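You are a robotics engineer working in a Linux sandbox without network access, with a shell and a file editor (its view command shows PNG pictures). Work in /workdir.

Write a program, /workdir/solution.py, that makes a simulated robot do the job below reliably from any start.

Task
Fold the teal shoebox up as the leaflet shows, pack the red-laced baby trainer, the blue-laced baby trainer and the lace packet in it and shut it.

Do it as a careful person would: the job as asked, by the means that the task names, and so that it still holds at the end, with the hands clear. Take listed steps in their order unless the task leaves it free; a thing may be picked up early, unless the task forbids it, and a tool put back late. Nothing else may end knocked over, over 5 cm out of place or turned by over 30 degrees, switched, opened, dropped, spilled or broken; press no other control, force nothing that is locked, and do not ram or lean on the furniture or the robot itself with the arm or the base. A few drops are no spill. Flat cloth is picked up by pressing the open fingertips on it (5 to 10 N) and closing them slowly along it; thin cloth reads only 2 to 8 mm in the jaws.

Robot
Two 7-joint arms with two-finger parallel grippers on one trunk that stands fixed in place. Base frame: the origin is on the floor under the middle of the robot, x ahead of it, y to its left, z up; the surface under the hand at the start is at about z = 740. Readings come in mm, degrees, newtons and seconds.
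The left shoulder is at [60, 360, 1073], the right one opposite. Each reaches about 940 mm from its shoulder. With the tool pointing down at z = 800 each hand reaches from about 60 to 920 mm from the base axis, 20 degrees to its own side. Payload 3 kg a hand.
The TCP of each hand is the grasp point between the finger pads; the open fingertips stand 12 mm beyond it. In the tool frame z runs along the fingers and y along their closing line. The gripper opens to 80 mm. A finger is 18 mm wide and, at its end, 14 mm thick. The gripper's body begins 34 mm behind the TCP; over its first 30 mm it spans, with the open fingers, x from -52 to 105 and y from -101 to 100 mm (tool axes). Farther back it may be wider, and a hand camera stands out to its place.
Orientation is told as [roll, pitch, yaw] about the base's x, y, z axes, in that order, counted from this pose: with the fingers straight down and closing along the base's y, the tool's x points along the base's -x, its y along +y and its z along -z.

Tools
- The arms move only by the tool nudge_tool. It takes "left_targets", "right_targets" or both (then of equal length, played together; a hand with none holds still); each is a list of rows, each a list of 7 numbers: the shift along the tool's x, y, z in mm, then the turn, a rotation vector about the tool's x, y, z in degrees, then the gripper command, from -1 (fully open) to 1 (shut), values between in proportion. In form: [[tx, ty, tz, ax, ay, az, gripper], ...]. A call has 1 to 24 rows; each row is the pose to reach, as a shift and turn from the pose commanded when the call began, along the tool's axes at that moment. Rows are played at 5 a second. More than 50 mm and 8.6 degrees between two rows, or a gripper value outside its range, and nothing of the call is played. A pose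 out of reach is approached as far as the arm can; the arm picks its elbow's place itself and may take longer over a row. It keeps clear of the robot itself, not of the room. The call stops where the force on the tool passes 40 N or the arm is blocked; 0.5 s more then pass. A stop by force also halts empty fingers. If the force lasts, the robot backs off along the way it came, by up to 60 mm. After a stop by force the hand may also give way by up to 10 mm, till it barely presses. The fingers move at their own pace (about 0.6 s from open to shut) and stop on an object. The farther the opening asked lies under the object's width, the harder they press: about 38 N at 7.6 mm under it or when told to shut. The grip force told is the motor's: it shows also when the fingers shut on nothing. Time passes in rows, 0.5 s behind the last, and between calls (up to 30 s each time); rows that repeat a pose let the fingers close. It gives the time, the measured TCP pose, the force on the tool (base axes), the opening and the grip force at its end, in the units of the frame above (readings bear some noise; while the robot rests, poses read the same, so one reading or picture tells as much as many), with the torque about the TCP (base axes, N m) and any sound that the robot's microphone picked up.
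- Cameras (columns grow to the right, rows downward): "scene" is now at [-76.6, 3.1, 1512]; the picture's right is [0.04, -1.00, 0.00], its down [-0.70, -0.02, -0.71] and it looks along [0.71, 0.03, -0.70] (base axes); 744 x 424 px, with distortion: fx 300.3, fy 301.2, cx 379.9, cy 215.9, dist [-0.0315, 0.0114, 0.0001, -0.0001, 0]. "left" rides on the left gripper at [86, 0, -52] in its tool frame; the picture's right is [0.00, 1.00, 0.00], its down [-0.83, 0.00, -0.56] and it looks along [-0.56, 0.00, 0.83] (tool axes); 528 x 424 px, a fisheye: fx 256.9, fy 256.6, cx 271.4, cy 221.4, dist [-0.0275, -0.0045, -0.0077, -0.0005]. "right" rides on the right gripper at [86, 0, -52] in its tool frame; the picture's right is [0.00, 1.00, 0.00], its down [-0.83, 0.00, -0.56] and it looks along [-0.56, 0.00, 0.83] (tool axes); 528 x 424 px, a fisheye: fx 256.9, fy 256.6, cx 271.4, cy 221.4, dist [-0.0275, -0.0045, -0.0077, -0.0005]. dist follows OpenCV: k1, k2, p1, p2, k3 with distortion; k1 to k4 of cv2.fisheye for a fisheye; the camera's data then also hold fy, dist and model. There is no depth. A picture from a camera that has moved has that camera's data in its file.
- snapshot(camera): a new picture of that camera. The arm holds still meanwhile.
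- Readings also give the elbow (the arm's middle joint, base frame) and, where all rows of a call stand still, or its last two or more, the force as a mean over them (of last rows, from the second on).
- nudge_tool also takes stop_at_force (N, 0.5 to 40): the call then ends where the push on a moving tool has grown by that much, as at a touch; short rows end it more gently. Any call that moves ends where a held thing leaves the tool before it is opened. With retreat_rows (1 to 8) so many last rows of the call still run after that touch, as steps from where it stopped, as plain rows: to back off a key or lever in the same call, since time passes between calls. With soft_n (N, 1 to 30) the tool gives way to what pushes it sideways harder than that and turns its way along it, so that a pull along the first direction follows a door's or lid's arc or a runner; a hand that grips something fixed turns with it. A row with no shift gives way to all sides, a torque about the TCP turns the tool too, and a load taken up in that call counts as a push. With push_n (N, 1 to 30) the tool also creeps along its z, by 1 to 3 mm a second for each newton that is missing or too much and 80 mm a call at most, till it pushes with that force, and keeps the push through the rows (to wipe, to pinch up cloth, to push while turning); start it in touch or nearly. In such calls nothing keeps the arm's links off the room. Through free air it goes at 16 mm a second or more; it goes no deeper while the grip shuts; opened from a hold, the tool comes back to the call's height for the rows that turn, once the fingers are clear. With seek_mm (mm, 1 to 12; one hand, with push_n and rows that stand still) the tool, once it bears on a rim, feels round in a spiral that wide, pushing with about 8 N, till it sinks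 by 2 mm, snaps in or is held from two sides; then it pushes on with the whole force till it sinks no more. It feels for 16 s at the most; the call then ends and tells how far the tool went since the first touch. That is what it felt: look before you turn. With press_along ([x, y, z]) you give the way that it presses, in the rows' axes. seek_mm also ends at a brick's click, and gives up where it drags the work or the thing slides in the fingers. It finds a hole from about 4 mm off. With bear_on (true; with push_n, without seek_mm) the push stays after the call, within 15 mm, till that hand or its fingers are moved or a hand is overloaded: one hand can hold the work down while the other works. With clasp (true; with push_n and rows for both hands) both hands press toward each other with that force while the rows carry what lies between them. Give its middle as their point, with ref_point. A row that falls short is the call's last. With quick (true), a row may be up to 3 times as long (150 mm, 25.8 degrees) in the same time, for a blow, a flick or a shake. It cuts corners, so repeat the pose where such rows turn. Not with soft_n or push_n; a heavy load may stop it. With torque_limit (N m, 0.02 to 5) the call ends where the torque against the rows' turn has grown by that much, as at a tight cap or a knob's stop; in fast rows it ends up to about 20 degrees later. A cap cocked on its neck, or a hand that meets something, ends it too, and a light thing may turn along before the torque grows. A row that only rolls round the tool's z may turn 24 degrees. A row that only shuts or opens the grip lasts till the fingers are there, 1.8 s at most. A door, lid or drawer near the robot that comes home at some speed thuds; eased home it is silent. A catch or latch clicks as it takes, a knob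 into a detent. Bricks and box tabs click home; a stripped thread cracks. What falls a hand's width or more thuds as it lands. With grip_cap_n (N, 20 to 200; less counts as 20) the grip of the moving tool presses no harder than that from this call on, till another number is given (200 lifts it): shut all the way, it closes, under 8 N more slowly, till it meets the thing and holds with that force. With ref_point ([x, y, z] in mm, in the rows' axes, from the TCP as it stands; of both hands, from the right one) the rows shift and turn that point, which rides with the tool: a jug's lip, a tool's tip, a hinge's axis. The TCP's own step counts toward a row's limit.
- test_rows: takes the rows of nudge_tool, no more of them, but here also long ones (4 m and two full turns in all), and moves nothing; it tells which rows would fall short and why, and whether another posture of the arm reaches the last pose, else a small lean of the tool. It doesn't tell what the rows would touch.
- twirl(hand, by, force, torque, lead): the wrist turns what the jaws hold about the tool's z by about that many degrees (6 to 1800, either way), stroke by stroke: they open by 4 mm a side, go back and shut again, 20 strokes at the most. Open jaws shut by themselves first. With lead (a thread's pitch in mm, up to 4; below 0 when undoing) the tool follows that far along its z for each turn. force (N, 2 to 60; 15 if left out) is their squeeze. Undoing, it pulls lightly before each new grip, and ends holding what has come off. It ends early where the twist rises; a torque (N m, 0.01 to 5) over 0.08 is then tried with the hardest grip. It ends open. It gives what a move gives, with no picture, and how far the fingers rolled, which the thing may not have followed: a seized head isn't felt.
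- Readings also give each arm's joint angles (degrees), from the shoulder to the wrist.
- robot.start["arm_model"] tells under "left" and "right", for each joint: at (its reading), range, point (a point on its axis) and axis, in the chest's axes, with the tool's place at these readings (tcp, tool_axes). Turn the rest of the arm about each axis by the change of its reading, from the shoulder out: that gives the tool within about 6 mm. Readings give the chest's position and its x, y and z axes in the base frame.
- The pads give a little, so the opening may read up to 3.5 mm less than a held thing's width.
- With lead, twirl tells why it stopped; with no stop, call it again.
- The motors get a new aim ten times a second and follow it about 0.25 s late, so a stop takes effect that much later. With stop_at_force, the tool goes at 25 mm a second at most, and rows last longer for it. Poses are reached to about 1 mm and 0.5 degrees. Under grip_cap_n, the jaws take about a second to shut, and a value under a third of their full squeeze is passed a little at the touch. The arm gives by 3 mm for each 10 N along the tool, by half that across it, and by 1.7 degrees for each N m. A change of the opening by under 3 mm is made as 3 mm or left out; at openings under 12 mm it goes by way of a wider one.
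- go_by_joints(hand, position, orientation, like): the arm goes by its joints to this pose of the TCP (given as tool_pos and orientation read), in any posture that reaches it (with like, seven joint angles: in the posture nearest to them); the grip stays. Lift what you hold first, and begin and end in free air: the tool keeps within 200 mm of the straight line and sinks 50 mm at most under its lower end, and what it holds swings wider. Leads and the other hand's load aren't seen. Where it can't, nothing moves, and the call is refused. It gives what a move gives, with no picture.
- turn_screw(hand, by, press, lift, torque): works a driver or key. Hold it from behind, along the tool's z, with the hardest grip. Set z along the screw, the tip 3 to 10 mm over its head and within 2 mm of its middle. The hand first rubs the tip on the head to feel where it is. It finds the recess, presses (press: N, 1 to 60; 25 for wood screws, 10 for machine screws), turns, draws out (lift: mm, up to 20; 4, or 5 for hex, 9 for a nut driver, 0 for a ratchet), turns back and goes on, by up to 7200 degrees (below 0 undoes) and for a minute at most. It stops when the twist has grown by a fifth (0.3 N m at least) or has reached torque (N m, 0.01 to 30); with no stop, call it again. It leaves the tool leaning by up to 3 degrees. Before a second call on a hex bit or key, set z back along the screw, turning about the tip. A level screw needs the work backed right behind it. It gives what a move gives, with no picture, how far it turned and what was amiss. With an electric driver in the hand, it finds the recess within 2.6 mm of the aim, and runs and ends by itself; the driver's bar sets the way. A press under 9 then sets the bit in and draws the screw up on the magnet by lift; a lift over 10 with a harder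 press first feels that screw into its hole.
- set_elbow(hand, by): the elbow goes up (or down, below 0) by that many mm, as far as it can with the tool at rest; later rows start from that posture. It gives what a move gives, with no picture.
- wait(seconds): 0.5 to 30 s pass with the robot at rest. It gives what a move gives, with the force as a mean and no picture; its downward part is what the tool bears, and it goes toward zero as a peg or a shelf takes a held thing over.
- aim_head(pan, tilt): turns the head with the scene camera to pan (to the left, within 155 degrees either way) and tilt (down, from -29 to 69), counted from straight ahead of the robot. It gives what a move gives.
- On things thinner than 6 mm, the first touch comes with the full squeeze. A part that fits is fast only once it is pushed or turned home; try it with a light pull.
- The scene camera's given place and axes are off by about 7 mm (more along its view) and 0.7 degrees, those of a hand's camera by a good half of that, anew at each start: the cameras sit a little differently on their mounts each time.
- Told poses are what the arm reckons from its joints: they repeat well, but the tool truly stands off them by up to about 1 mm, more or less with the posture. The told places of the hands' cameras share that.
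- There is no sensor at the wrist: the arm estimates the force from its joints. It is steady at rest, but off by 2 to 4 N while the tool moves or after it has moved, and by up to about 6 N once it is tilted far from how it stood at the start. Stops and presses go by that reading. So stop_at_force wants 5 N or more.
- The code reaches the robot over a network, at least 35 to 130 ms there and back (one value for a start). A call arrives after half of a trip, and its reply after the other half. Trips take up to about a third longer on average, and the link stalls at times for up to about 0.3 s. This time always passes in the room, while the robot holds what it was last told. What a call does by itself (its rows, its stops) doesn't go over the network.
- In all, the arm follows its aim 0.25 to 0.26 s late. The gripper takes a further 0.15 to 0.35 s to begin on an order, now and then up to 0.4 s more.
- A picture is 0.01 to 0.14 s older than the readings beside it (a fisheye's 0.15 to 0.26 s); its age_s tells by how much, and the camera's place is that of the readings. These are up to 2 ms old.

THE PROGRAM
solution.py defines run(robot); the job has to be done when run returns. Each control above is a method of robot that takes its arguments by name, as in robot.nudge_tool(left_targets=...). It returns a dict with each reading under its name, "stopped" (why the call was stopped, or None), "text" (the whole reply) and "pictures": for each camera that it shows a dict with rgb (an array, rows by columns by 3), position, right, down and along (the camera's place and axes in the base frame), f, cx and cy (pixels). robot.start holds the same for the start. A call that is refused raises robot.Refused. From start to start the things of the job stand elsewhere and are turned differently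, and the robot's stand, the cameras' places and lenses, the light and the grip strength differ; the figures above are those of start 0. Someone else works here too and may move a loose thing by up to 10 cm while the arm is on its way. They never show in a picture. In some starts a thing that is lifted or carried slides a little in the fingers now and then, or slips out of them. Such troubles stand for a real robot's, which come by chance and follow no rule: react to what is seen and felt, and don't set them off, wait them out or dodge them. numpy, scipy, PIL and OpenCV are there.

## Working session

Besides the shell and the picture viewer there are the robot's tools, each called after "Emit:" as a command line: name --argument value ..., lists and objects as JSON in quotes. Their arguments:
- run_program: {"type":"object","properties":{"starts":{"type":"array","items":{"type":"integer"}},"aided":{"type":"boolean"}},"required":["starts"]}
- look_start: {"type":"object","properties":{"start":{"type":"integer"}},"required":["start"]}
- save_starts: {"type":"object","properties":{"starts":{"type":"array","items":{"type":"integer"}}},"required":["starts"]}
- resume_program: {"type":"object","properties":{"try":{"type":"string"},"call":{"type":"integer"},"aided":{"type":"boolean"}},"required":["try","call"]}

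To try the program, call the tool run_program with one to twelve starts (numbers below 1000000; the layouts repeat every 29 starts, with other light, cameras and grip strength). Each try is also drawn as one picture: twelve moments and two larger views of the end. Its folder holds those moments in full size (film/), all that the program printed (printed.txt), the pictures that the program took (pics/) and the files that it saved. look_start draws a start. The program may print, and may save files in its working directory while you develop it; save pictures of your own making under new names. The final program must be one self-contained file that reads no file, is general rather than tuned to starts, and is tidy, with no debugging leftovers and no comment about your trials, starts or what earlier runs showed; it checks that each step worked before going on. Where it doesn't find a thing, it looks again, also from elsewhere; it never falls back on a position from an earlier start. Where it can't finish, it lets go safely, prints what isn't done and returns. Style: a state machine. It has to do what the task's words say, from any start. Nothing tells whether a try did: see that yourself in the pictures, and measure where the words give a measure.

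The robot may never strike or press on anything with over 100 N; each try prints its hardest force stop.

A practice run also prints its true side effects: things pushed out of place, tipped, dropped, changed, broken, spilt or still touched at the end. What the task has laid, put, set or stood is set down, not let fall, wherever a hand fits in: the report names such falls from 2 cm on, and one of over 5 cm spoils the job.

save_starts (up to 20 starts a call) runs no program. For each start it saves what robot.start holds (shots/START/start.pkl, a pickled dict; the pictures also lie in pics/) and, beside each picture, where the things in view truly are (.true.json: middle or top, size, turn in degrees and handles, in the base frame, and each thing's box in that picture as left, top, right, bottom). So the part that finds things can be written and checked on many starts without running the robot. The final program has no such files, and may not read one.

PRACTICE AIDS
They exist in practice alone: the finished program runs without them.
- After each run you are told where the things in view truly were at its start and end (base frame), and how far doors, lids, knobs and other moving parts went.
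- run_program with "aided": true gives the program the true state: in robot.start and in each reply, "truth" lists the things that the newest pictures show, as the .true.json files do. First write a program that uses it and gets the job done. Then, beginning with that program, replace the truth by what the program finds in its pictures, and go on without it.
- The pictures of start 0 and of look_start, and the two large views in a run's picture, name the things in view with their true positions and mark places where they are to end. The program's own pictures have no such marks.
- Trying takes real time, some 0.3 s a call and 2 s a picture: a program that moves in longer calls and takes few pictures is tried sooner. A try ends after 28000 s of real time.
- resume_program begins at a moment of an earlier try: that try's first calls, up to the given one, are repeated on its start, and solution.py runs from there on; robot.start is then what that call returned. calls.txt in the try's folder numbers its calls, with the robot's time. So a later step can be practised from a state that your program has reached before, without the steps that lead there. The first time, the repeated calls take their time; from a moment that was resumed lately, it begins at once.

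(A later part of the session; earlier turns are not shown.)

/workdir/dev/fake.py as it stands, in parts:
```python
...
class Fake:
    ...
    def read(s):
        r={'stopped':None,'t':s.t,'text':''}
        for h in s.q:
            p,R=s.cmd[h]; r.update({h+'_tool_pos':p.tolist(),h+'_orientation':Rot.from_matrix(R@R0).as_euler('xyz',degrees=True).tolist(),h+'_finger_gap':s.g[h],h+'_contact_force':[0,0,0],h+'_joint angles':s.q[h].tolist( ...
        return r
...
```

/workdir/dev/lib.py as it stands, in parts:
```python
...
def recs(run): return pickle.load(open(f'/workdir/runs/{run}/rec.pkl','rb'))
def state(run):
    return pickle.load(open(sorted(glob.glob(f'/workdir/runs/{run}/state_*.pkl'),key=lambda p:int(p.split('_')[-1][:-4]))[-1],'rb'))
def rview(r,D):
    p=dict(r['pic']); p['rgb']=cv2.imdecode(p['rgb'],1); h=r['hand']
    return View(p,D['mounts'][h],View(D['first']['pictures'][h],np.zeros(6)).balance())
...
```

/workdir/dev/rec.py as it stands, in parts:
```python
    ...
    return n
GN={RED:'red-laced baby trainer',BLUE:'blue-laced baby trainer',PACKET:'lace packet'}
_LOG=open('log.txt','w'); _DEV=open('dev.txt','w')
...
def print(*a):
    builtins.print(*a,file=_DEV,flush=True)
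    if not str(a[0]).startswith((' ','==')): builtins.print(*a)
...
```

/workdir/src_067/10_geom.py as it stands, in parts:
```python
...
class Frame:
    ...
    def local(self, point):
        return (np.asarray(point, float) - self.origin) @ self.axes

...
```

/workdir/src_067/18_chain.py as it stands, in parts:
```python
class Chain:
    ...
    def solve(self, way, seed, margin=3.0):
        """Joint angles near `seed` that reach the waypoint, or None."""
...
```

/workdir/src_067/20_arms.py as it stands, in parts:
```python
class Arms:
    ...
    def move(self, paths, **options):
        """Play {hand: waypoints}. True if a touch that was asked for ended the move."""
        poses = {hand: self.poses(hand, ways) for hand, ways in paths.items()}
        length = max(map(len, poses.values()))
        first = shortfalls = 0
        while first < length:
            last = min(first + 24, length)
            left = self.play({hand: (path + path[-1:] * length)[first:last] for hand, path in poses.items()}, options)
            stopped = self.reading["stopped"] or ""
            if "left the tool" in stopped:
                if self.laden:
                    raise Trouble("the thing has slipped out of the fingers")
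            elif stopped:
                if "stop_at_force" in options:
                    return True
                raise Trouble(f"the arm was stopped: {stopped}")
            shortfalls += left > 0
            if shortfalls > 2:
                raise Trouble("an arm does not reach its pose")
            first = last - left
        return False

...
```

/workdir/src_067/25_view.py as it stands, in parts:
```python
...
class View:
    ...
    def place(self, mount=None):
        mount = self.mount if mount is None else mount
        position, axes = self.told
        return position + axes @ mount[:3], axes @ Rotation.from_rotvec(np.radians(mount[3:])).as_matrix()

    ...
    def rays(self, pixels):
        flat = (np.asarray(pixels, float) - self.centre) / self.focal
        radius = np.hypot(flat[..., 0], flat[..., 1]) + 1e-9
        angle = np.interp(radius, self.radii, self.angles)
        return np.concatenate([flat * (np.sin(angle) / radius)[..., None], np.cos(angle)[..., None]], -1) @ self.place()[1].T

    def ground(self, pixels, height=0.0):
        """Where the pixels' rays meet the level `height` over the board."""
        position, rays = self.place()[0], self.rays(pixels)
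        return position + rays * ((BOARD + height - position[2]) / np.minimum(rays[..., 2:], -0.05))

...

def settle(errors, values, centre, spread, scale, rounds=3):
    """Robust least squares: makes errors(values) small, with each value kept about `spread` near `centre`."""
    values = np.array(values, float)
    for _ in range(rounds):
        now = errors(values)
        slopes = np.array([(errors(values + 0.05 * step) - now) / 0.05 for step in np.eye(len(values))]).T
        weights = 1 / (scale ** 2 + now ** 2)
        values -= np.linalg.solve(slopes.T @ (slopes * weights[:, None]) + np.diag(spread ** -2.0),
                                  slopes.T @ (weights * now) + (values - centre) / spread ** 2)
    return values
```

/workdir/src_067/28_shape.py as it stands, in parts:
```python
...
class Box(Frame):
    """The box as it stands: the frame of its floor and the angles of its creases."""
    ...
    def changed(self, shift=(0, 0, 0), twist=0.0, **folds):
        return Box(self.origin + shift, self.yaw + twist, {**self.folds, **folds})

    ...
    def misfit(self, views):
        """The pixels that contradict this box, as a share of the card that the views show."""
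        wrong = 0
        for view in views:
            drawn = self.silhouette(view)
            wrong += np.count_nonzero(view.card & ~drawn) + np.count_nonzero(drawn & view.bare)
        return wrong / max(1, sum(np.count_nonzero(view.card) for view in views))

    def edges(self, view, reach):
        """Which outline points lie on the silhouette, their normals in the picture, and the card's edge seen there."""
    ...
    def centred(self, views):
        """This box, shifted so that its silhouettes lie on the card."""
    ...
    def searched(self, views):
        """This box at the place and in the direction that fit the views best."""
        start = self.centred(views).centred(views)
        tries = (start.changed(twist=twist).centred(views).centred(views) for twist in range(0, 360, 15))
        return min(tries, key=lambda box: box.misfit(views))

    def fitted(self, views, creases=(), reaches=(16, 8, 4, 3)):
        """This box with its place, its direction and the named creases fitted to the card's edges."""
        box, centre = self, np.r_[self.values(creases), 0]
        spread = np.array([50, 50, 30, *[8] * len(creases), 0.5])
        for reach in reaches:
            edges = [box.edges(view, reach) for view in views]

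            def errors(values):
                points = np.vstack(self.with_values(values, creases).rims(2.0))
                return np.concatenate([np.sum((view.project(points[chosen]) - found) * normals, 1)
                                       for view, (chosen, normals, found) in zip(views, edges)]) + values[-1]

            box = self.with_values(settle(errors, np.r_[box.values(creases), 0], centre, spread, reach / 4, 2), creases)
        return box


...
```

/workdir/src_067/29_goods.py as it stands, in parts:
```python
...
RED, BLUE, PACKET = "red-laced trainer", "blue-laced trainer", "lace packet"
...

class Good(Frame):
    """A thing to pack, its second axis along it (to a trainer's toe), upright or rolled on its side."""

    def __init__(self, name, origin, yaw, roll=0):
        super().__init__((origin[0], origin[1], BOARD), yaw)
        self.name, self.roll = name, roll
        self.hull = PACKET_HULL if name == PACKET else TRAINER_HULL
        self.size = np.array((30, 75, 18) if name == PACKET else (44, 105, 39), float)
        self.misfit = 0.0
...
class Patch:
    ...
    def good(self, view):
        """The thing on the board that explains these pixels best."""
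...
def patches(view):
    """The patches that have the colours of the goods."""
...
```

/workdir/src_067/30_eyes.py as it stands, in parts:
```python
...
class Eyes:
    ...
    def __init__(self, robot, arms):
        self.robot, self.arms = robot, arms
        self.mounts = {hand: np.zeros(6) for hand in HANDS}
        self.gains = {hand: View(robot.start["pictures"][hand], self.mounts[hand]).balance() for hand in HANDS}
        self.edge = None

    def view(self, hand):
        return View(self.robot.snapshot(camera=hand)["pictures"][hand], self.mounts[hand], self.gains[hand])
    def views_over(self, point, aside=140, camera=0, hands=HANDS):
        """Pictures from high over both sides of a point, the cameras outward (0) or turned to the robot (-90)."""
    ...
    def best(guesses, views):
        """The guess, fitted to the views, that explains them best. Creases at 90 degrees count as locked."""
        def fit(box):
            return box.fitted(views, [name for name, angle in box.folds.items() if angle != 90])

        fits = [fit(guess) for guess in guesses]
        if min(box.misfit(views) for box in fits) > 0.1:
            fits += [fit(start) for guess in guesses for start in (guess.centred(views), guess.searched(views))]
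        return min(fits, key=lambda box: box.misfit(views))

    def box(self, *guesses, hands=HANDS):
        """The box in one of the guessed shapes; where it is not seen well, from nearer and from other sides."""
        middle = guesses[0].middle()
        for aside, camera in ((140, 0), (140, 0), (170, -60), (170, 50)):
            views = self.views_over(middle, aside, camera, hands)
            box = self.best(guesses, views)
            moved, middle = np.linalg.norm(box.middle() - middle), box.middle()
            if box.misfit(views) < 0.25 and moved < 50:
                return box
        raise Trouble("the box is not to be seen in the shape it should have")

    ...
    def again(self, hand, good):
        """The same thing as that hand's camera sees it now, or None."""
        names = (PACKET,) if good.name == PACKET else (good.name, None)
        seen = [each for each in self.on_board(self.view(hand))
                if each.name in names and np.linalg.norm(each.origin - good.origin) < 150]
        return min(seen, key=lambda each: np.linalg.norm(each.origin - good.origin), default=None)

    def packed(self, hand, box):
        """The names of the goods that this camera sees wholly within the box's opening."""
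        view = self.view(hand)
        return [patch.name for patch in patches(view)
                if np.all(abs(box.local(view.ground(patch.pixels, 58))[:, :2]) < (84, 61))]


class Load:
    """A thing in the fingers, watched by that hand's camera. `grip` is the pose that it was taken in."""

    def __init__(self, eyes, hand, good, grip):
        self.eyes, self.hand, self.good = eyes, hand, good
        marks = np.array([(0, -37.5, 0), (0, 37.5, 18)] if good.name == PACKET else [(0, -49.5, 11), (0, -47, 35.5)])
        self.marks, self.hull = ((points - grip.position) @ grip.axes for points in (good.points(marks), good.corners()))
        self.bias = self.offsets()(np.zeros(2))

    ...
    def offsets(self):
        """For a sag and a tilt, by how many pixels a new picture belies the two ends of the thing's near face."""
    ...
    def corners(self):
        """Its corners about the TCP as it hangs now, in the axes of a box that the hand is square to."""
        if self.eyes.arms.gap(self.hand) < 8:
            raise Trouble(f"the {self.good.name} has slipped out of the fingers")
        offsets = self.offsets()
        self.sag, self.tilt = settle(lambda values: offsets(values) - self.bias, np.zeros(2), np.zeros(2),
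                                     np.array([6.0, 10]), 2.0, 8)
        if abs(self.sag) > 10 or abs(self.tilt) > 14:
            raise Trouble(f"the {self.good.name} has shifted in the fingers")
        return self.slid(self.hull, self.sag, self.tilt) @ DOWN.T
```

```bash
cd /workdir; grep -E "box |==" runs/068_start2/dev.txt | sed -n 1,26p | cut -c1-170; for s in 0 2 3 22; do echo $s; grep good runs/068_start$s/dev.txt | awk '{print $2,$3,$4,$5,$6,$7}' | head -6 | tr '\n' ';'; echo; done; sed -n '/def hand_boxes/,/return/p' dev/kin.py; grep -n "^HB\|^BOX\|^PARTS" -A14 dev/kin.py dev/boxm.py | head -50
```

```text
== 0 find the blank call 1 t1  
  box 33 [638. -75.] 46.6 ('err', [0.6, -0.2], -0.4) m0.010 
== 1 raise the front wall call 34 t38  ('edge', np.float64(395.8), 0.1, [(393.0, 0.0)], [[0.3, 0.9, -9.5, 0.1, -0.4, 0.1], [2.1, 0.2, -1.2, -0.3, 0.4, -0.3]])
  box 80 [427. -30.] 0.1 ('err', [0.7, -0.1], 0.1) m0.012 
  box 97 [427. -30.] 0.1 ('err', [0.4, -0.3], 0.1) m0.012 front=63/63
== 2 raise the back wall call 98 t142 strokes 8 [([601, -41], 47), ([547, -10], 47), ([541, -5], 29), ([531, 3], 16), ([528, 6], 0), ([466, 15], 0), ([414, 21], 0), ([433
  box 124 [430. -33.] 0.6 ('err', [0.8, -1.5], 0.6) m0.022 front=62/60 lid=0/3 tuck=24/17 Lbe=-17/-16 Rbe=-16/-16 back=88/87
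== 3 fold the left ears in call 125 t192  
  box 137 [499. 102.] -89.8 ('err', [1.2, -0.1], 0.2) m0.022 front=63 lid=1/3 tuck=18/17 Lbe=-14/-15 Rbe=-14/-15 back=85
  box 160 [498. 103.] -89.2 ('err', [0.8, 0.2], -0.2) m0.043 front=56 lid=3/3 tuck=18/17 Lbe=91/85 Rbe=-11/-12 back=67 Lfe=95/91
== 4 fold the right ears in call 161 t263  
  box 183 [497. 102.] -89.7 ('err', [0.7, 0.3], 0.3) m0.046 front=57 lid=4/3 tuck=18/17 Lbe=90/85 Rbe=88/84 back=63 Lfe=94/90 Rfe=93/90
== 5 roll and lock the right wall call 184 t310  
  box 214 [495. 102.] -89.8 ('err', [0.8, -0.9], 0.2) m0.033 lid=2/4 tuck=19/17 Lbe=91/84 back=88 Lfe=97/90
== 6 roll and lock the left wall call 215 t381  
  box 227 [498. -39.] -89.8 ('err', [0.8, -0.9], 0.2) m0.033 lid=2/4 tuck=18/17 Lbe=94/84 back=89 Lfe=100/90
  box 260 [493. -38.] -90.1 ('err', [1.7, -0.5], -0.1) m0.026 lid=1/2 tuck=16/16 back=91
== 7 pack the red-laced trainer call 261 t471  
  box 295 [493. -39.] -90.1 ('err', [1.2, -0.2], -0.1) m0.040 lid=1/2 tuck=17/16 back=91
== 8 pack the blue-laced trainer call 296 t519  
  box 332 [495. -39.] -88.6 ('err', [1.4, -0.1], 0.4) m0.059 lid=0/1 tuck=18/15 back=91
== 9 make room between the trainers call 333 t576  
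  box 345 [496. -38.] -88.7 ('err', [1.6, 0.2], 0.3) m0.055 lid=-0/1 tuck=17/15 back=91
== 10 pack the lace packet call 346 t602  
  box 376 [495. -38.] -88.8 ('err', [1.3, 0.1], 0.2) m0.051 lid=0/1 tuck=17/15 back=91
== 10 pack the lace packet call 377 t649  
0
27 lace [ 660. -276.] -91;27 red- [774. 321.] -52 0;27 blue [ 776. -247.] 25;275 lace [ 660. -276.] -91;275 blue [ 776. -247.] 25;275 red- [775. 320.] -51 0;
2
27 red- [750. 226.] -161 0;27 lace [ 469. -310.] 6;27 blue [ 748. -272.] 109;267 lace [ 470. -309.] -175;267 red- [751. 226.] -160 0;267 blue [ 749. -272.] 109;
3
27 lace [ 542. -349.] 110;27 blue [ 790. -276.] -106;27 red- [776. 185.] -91 0;260 lace [ 542. -348.] -70;260 blue [ 789. -275.] -106;260 red- [777. 185.] -91 0;
22
27 lace [ 461. -288.] -57;27 red- [675. 229.] -135 0;27 blue [ 695. -264.] 125;287 lace [ 461. -287.] 122;287 red- [677. 229.] -135 0;287 blue [ 696. -264.] 125;
def hand_boxes(gap):
    g=gap/2; B=[]
    for s in (1,-1):
        B+= [('tip',(0,s*(g+6.2),3.5),(9,6.2,8.7),1),('fmid',(0,s*(g+14),-11),(10,6,6),1),('fbase',(0,s*(g+18),-25),(11,7.5,9),1)]
    B+=[('body',(0,0,-68),(20,100,34),10),('body',(0,0,-76),(31,40,24),10),('block',(-41,0,-61),(11,16,19),1),('cam',(92,0,-62),(16,15,16),6),('cam',(55,0,-80),(28,5,12),4),
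        ('l7',(0,0,-130),(44,44,30),28),('l7',(0,-60,-133),(24,32,21),12),('l6',(0,0,-205),(46,46,52),42)]
    return B
```

```bash
cd /workdir && awk '$1>=282 && $1<=295' runs/068_start0/log.txt; for s in 0 2 3 22; do grep -E "held|packed" runs/068_start$s/dev.txt | cut -c1-125; done
```

```text
282 nudge t500 l[-343,218,28]F[1,-2,0]g60.0
283 nudge t503 l[-343,218,28]F[0,-2,0]g23.2
285 nudge t504 l[-343,218,52]F[1,-1,-2]g22.9
286 nudge t506 l[-265,129,53]F[0,2,-2]g22.9
287 nudge t508 l[-265,-31,53]F[1,-1,0]g22.1
289 nudge t511 l[-36,-21,89]F[2,0,-2]g22.1
291 nudge t513 l[-36,-18,72]F[2,-1,1]g22.1
293 nudge t515 l[-36,-18,71]F[0,0,1]g22.1 STOP
294 nudge t516 l[-37,-18,71]F[2,-1,2]g31.0
295 nudge t518 l[-1,-10,129]F[0,2,-1]g80.0
   TEXT 205 stopped in row 3 (right hand): the held thing left the tool; the commanded pose is now the measured one
   TEXT 246 stopped in row 4 (left hand): the held thing left the tool; the commanded pose is now the measured one
   TEXT 247 stopped in row 4 (left hand): the held thing left the tool; the commanded pose is now the measured one
  held 288 mid 19.7 sag -7.8 tilt 1.4 bias [-1.0, -12.0] gap 22.1 ('true', [1.6, 22.1, -18.7], 20)
  held 290 mid 19.6 sag -6.9 tilt 1.5 bias [-1.0, -12.0] gap 22.1 ('true', [1.5, 21.7, -19.2], 20)
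  held 292 mid 19.2 sag -7.4 tilt 2.6 bias [-1.0, -12.0] gap 22.1 ('true', [1.6, 21.4, -18.8], 20)
  packed [] [('red-', [-37, -6, 20], -1, 0)]
  held 369 mid 20.3 sag -0.1 tilt -0.0 bias [1.0, -8.0] gap 22.7 ('true', [0.6, 21.2, -8.5], 1)
  held 371 mid 20.4 sag -0.3 tilt -0.3 bias [1.0, -8.0] gap 22.7 ('true', [0.1, 21.8, -8.2], 0)
  held 373 mid 20.3 sag -0.3 tilt -0.1 bias [1.0, -8.0] gap 22.7 ('true', [0.1, 21.3, -8.0], 0)
  packed ['red-laced trainer'] [('red-', [-36, 2, 22], 1, 0)]
  held 404 mid 20.8 sag -0.5 tilt -1.3 bias [-2.0, -16.0] gap 23.0 ('true', [-0.4, 22.4, -7.3], 1)
  held 406 mid 21.0 sag -1.6 tilt -1.9 bias [-2.0, -16.0] gap 22.4 ('true', [-1.7, 22.6, -8.0], 1)
  held 408 mid 21.0 sag -1.3 tilt -1.8 bias [-2.0, -16.0] gap 22.4 ('true', [-1.7, 23.4, -8.5], 1)
  packed ['blue-laced trainer', 'red-laced trainer'] [('red-', [-35, 0, 22], 4, 0), ('blue', [34, -1, 22], 1, 0)]
  held 460 mid 20.4 sag 2.1 tilt -1.8 bias [-3.0, -2.0] gap 28.8 ('true', [-0.1, 20.2, -11.2], 0)
  held 462 mid 20.1 sag 2.2 tilt -0.4 bias [-3.0, -2.0] gap 28.8 ('true', [-0.1, 20.1, -11.2], 0)
  held 464 mid 19.9 sag 1.4 tilt 0.3 bias [-3.0, -2.0] gap 28.8 ('true', [0.4, 19.9, -11.1], 0)
  packed ['red-laced trainer', 'blue-laced trainer', 'lace packet'] [('red-', [-52, 0, 22], 0, 0), ('blue', [52, -4, 22], -3,
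The box is folded, packed and shut.
   TEXT 202 stopped in row 3 (right hand): the held thing left the tool; the commanded pose is now the measured one
   TEXT 241 stopped in row 4 (left hand): the held thing left the tool; the commanded pose is now the measured one
  held 280 mid 20.2 sag 0.1 tilt 0.2 bias [0.0, -10.0] gap 23.8 ('true', [0.1, 21.5, -8.7], 0)
  held 282 mid 20.5 sag -0.4 tilt -0.7 bias [0.0, -10.0] gap 23.8 ('true', [-0.1, 21.3, -7.9], 0)
  held 284 mid 20.4 sag 0.4 tilt -0.5 bias [0.0, -10.0] gap 23.8 ('true', [0.8, 21.2, -7.9], 0)
  packed ['red-laced trainer'] [('red-', [-37, -1, 22], 1, 0)]
  held 317 mid 20.4 sag 0.2 tilt -0.5 bias [3.0, -8.0] gap 23.4 ('true', [-0.1, 22.1, -10.1], 0)
  held 319 mid 20.4 sag 0.1 tilt -0.5 bias [3.0, -8.0] gap 23.4 ('true', [-0.5, 21.3, -9.9], 0)
  held 321 mid 20.4 sag 0.4 tilt -0.4 bias [3.0, -8.0] gap 23.4 ('true', [-0.5, 21.2, -10.4], 0)
  packed ['blue-laced trainer', 'red-laced trainer'] [('red-', [-38, 1, 22], 3, 0), ('blue', [37, 3, 22], -1, 0)]
  held 364 mid 20.3 sag 1.2 tilt -1.4 bias [3.0, 3.0] gap 28.7 ('true', [0.3, 19.4, -13.3], 0)
   TEXT 365 stopped in row 8 (right hand): the held thing left the tool; the commanded pose is now the measured one
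  held 404 mid 20.0 sag 0.3 tilt -0.0 bias [-0.0, -2.0] gap 28.8 ('true', [-0.2, 20.1, -11.1], 0)
  held 406 mid 19.8 sag -0.1 tilt 1.0 bias [-0.0, -2.0] gap 28.8 ('true', [-0.3, 20.5, -11.5], 0)
  held 408 mid 19.8 sag -0.2 tilt 1.1 bias [-0.0, -2.0] gap 28.8 ('true', [-0.1, 20.7, -10.7], 0)
  packed ['red-laced trainer', 'blue-laced trainer', 'lace packet'] [('red-', [-53, -1, 22], 0, 0), ('blue', [49, 0, 22], 0, 
   TEXT 202 stopped in row 3 (right hand): the held thing left the tool; the commanded pose is now the measured one
   TEXT 242 stopped in row 3 (left hand): the held thing left the tool; the commanded pose is now the measured one
  held 273 mid 20.9 sag -0.7 tilt -1.6 bias [3.0, -9.0] gap 23.9 ('true', [0.7, 21.9, -9.3], 0)
  held 275 mid 21.0 sag -1.4 tilt -1.9 bias [3.0, -9.0] gap 23.9 ('true', [1.6, 22.2, -9.3], 0)
  held 277 mid 21.0 sag -0.5 tilt -1.8 bias [3.0, -9.0] gap 23.8 ('true', [0.8, 22.4, -9.1], 0)
  packed ['red-laced trainer'] [('red-', [-34, 4, 22], 1, 0)]
  held 308 mid 20.3 sag -0.2 tilt -0.2 bias [1.0, -12.0] gap 24.2 ('true', [-0.1, 22.4, -9.0], 0)
  held 310 mid 20.3 sag -0.1 tilt -0.1 bias [1.0, -12.0] gap 24.1 ('true', [-0.3, 21.5, -9.1], 0)
  held 312 mid 20.3 sag -0.2 tilt -0.2 bias [1.0, -12.0] gap 24.1 ('true', [0.4, 22.1, -9.0], 0)
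  packed ['blue-laced trainer', 'red-laced trainer'] [('red-', [-35, 2, 22], 5, 0), ('blue', [35, 4, 22], -2, 0)]
  held 355 mid 20.0 sag 0.3 tilt 0.1 bias [2.0, -0.0] gap 28.8 ('true', [0.0, 19.3, -12.0], 0)
  held 357 mid 19.9 sag 0.4 tilt 0.7 bias [2.0, -0.0] gap 28.8 ('true', [0.1, 19.0, -12.1], 0)
  held 359 mid 19.7 sag -0.7 tilt 1.4 bias [2.0, -0.0] gap 28.8 ('true', [0.1, 19.7, -11.2], 0)
  packed ['blue-laced trainer', 'red-laced trainer', 'lace packet'] [('red-', [-52, 2, 22], 2, 0), ('blue', [50, 0, 22], 2, 0
The box is folded, packed and shut.
   TEXT 217 stopped in row 3 (right hand): the held thing left the tool; the commanded pose is now the measured one
   TEXT 257 stopped in row 8 (left hand): the held thing left the tool; the commanded pose is now the measured one
  held 300 mid 20.8 sag -0.2 tilt -1.4 bias [-1.0, -13.0] gap 23.0 ('true', [1.1, 23.2, -7.5], 1)
  held 302 mid 21.3 sag -1.1 tilt -3.1 bias [-1.0, -13.0] gap 23.0 ('true', [0.2, 23.3, -7.2], 1)
  held 304 mid 21.2 sag -0.4 tilt -2.3 bias [-1.0, -13.0] gap 23.0 ('true', [0.8, 22.8, -7.3], 1)
  packed ['red-laced trainer'] [('red-', [-35, 2, 22], 0, 0)]
  held 342 mid 20.6 sag -0.2 tilt -0.8 bias [-1.0, -12.0] gap 23.1 ('true', [1.2, 23.4, -8.8], 0)
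  held 344 mid 21.0 sag -0.6 tilt -2.0 bias [-1.0, -12.0] gap 23.0 ('true', [1.5, 24.1, -8.9], 0)
  held 346 mid 20.7 sag -0.4 tilt -1.0 bias [-1.0, -12.0] gap 23.0 ('true', [1.2, 24.1, -9.2], 0)
  packed ['blue-laced trainer', 'red-laced trainer'] [('red-', [-35, 1, 22], 5, 0), ('blue', [36, 6, 22], -2, 0)]
  held 398 mid 20.2 sag 0.7 tilt -1.0 bias [-0.0, 1.0] gap 28.9 ('true', [1.0, 20.9, -11.5], 0)
  held 400 mid 19.1 sag 0.7 tilt 4.1 bias [-0.0, 1.0] gap 28.9 ('true', [1.0, 21.3, -12.7], 0)
  held 402 mid 19.5 sag 0.6 tilt 2.2 bias [-0.0, 1.0] gap 28.9 ('true', [0.6, 20.8, -12.5], 0)
  packed ['blue-laced trainer', 'red-laced trainer', 'lace packet'] [('red-', [-50, 0, 22], 3, 0), ('blue', [49, 2, 22], 2, 0
The box is folded, packed and shut.
```

```bash
cd /workdir && python3 - <<'E'
def sub(p,*pairs):
    s=open(p).read()
    for a,b in pairs:
        if isinstance(a,tuple):
            i=s.index(a[0]); j=s.index(a[1],i); s=s[:i]+b+s[j:]
        else:
            assert s.count(a)==1,(p,a,s.count(a)); s=s.replace(a,b)
    open(p,'w').write(s)
open('dev/sub.py','w').write('''def sub(p,*pairs):
    p='/workdir/'+p; s=open(p).read()
    for a,b in pairs:
        if isinstance(a,tuple):
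            i=s.index(a[0]); j=s.index(a[1],i) if a[1] else len(s); s=s[:i]+b+s[j:]
        else:
            assert s.count(a)==1,(p,a,s.count(a)); s=s.replace(a,b)
    open(p,'w').write(s)
''')
sub('src/20_arms.py',('''                if self.laden:
                    raise''','''                if self.laden:
                    self.laden = None
                    raise'''))
sub('src/25_view.py',('''def settle(''','''def meeting(views, pixels):
    """The point nearest to the rays through one pixel of each view."""
    across = [np.eye(3) - np.outer(ray, ray) for ray in (view.rays(pixel) for view, pixel in zip(views, pixels))]
    return np.linalg.solve(sum(across), sum(each @ view.place()[0] for each, view in zip(across, views)))


def settle('''))
sub('src/28_shape.py',('''    def fitted(self, views, creases=(), reaches''','''    def loose(self):
        """The creases that have been bent and are not locked at a right angle."""
        return [name for name, angle in self.folds.items() if angle != 90]

    def reshaped(self, views):
        """This box with its loose creases set, one by one, to the angles that fit the views best."""
        box = self
        for name in self.loose() * 2:
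            box = min([box, *(box.changed(**{name: angle}) for angle in range(1, 107, 15))],
                      key=lambda each: each.misfit(views))
        return box

    def fitted(self, views, reaches'''),
('''        """This box with its place, its direction and the named creases fitted to the card's edges."""
''','''        """This box with its place, its direction and its loose creases fitted to the card's edges."""
        creases = self.loose()
'''))
sub('src/30_eyes.py',
(('        """The guess, fitted to the views, that','    def box(self'),'''        """The guess, fitted to the views, that explains them best."""
        fits = [guess.fitted(views) for guess in guesses]
        if min(box.misfit(views) for box in fits) > 0.09:
            fits += [start.reshaped(views).fitted(views)
                     for guess in guesses for start in (guess, guess.centred(views), guess.searched(views))]
        return min(fits, key=lambda box: box.misfit(views))

'''),
("        self.edge = None\n","        self.edge = None\n        self.last = []\n"),
("            views = self.views_over(middle, aside, camera, hands)\n","            views = self.last = self.views_over(middle, aside, camera, hands)\n"),
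(('    def packed(self','class Load'),'''    def at_box(self, name, box):
        """The thing's front and back part (box frame), if the last look showed it in or on the box, else None."""
        parts = []
        for view in self.last:
            near = [patch for patch in patches(view)
                    if np.all(abs(box.local(view.ground(patch.pixels.mean(0), 45))[:2]) < (125, 95))]
            named = [patch for wanted in aliases(name) for patch in near if patch.name == wanted]
            if not named:
                return None
            order = np.argsort(box.local(view.ground(named[0].pixels, 45))[:, 1])
            parts.append([third.mean(0) for third in np.array_split(named[0].pixels[order], 3)[::2]])
        ends = np.array([box.local(meeting(self.last, pixels)) for pixels in zip(*parts)])
        return ends if np.all(abs(ends.mean(0)[:2]) < (85, 56)) or ends[:, 2].max() > 45 else None


'''),
('''        names = (PACKET,) if good.name == PACKET else (good.name, None)
''',''),("each.name in names and","each.name in aliases(good.name) and"),
('''        self.sag, self.tilt = settle(lambda values: offsets(values) - self.bias, np.zeros(2), np.zeros(2),
                                     np.array([6.0, 10]), 2.0, 8)
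        if abs(self.sag) > 10 or abs(self.tilt) > 14:
''','''        self.sag, self.tilt = settle(lambda values: offsets(values) - self.bias, np.zeros(2), np.zeros(2),
                                     np.array([6.0, 10]), 2.0, 8)
        if abs(self.sag) > 4 or abs(self.tilt) > 8:
'''))
sub('src/29_goods.py',('''class Good(Frame):''','''def aliases(name):
    """The names that a thing may be seen under: a trainer whose laces are hidden has none."""
    return (name,) if name == PACKET else (name, None)


class Good(Frame):'''))
E
python3 - <<'E'
exec(open('/workdir/dev/lib.py').read())
class E_(Eyes):
    def __init__(s): pass
for run in ('068_start0','068_start2','068_start3','068_start22'):
    R=recs(run); D=state(run)
    for i,r in enumerate(R):
        if 'box' in r and r['tag'].startswith(('pack','make')):
            e=E_(); e.last=[rview(x,D) for x in R[i-1:i+1]]; b=Box(*r['box']); T={**R[i-1]['T'],**r['T']}; out=[]
            for n,tn in ((RED,'red-laced baby trainer'),(BLUE,'blue-laced baby trainer'),(PACKET,PACKET)):
                x=e.at_box(n,b)
                if x is not None or tn in T and abs(b.local(T[tn]['centre'])[0])<130: out.append(f"{n[:3]} {x is not None and x.round().astype(int).tolist()} T{tn in T and b.local(T[tn]['centre']).round().astype(int).tolist()}".replace(', ',','))
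            print(run[4:],r['n'],*out)
E
```

```text
start0 309 red False T[-109,-6,20]
start0 311 red False T[-109,-6,20]
start0 328 red False T[-109,-8,20]
start0 340 red False T[-110,-8,20]
start0 357
start0 384 red [[-36,-34,23],[-34,31,13]] T[-36,-2,22]
start0 419 red [[-35,-34,24],[-34,31,13]] T[-35,-1,22] blu [[35,-36,23],[33,29,13]] T[34,-4,22]
start0 432 red [[-47,-29,29],[-47,34,18]] T[-51,0,22] blu [[46,-40,30],[48,8,23]] T[52,-3,22]
start0 448 red [[-47,-31,28],[-46,34,17]] T[-52,0,22] blu [[46,-40,31],[47,7,23]] T[52,-4,22]
start0 475 red [[-47,-31,30],[-46,34,19]] T[-52,0,22] blu [[46,-39,31],[46,7,24]] T[52,-3,22] lac [[0,-21,14],[-1,29,12]] T[-1,4,11]
start2 295 red [[-39,-36,25],[-36,31,13]] T[-38,-1,22]
start2 332 red [[-36,-36,26],[-36,30,13]] T[-38,0,22] blu [[37,-35,25],[37,32,14]] T[37,0,22]
start2 345 red [[-48,-34,31],[-47,32,18]] T[-52,0,22] blu [[48,-38,31],[47,13,20]] T[50,0,22]
start2 376 red [[-48,-36,31],[-47,32,19]] T[-52,0,22] blu [[46,-36,31],[46,34,20]] T[50,1,22]
start2 392 red [[-51,-7,33],[-49,35,18]] T[-54,-1,22] blu [[44,-35,27],[45,34,18]] T[46,0,22]
start2 419 red [[-51,-8,36],[-49,35,19]] T[-55,0,22] blu [[45,-35,30],[45,34,19]] T[47,1,22] lac [[-1,-22,15],[-1,30,14]] T[-2,3,11]
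start3 288 red [[-37,-34,24],[-35,32,13]] T[-35,0,22]
start3 323 red [[-35,-34,26],[-35,31,13]] T[-35,1,22] blu [[34,-35,24],[36,32,14]] T[35,1,22]
start3 336 red [[-45,-34,28],[-45,33,17]] T[-47,1,22] blu [[52,-3,36],[49,39,20]] T[53,1,22]
start3 370 red [[-45,-34,29],[-44,32,18]] T[-47,2,22] blu [[51,-4,35],[49,38,20]] T[55,2,22] lac [[3,-22,14],[1,29,12]] T[3,4,11]
start22 315 red [[-35,-35,25],[-35,30,13]] T[-36,-1,22]
start22 357 red [[-35,-37,27],[-35,30,13]] T[-36,-1,22] blu [[35,-36,25],[36,32,14]] T[36,0,22]
start22 370 red [[-48,-37,30],[-46,32,18]] T[-52,0,22] blu [[48,-36,32],[45,34,19]] T[50,1,22]
start22 386 red [[-45,-37,27],[-46,31,19]] T[-50,-1,22] blu [[49,-36,30],[44,34,18]] T[48,2,22]
start22 413 red [[-47,-36,31],[-46,30,19]] T[-52,0,22] blu [[47,-36,29],[43,33,18]] T[47,1,22] lac [[-1,-21,15],[-2,29,12]] T[-1,4,11]
```

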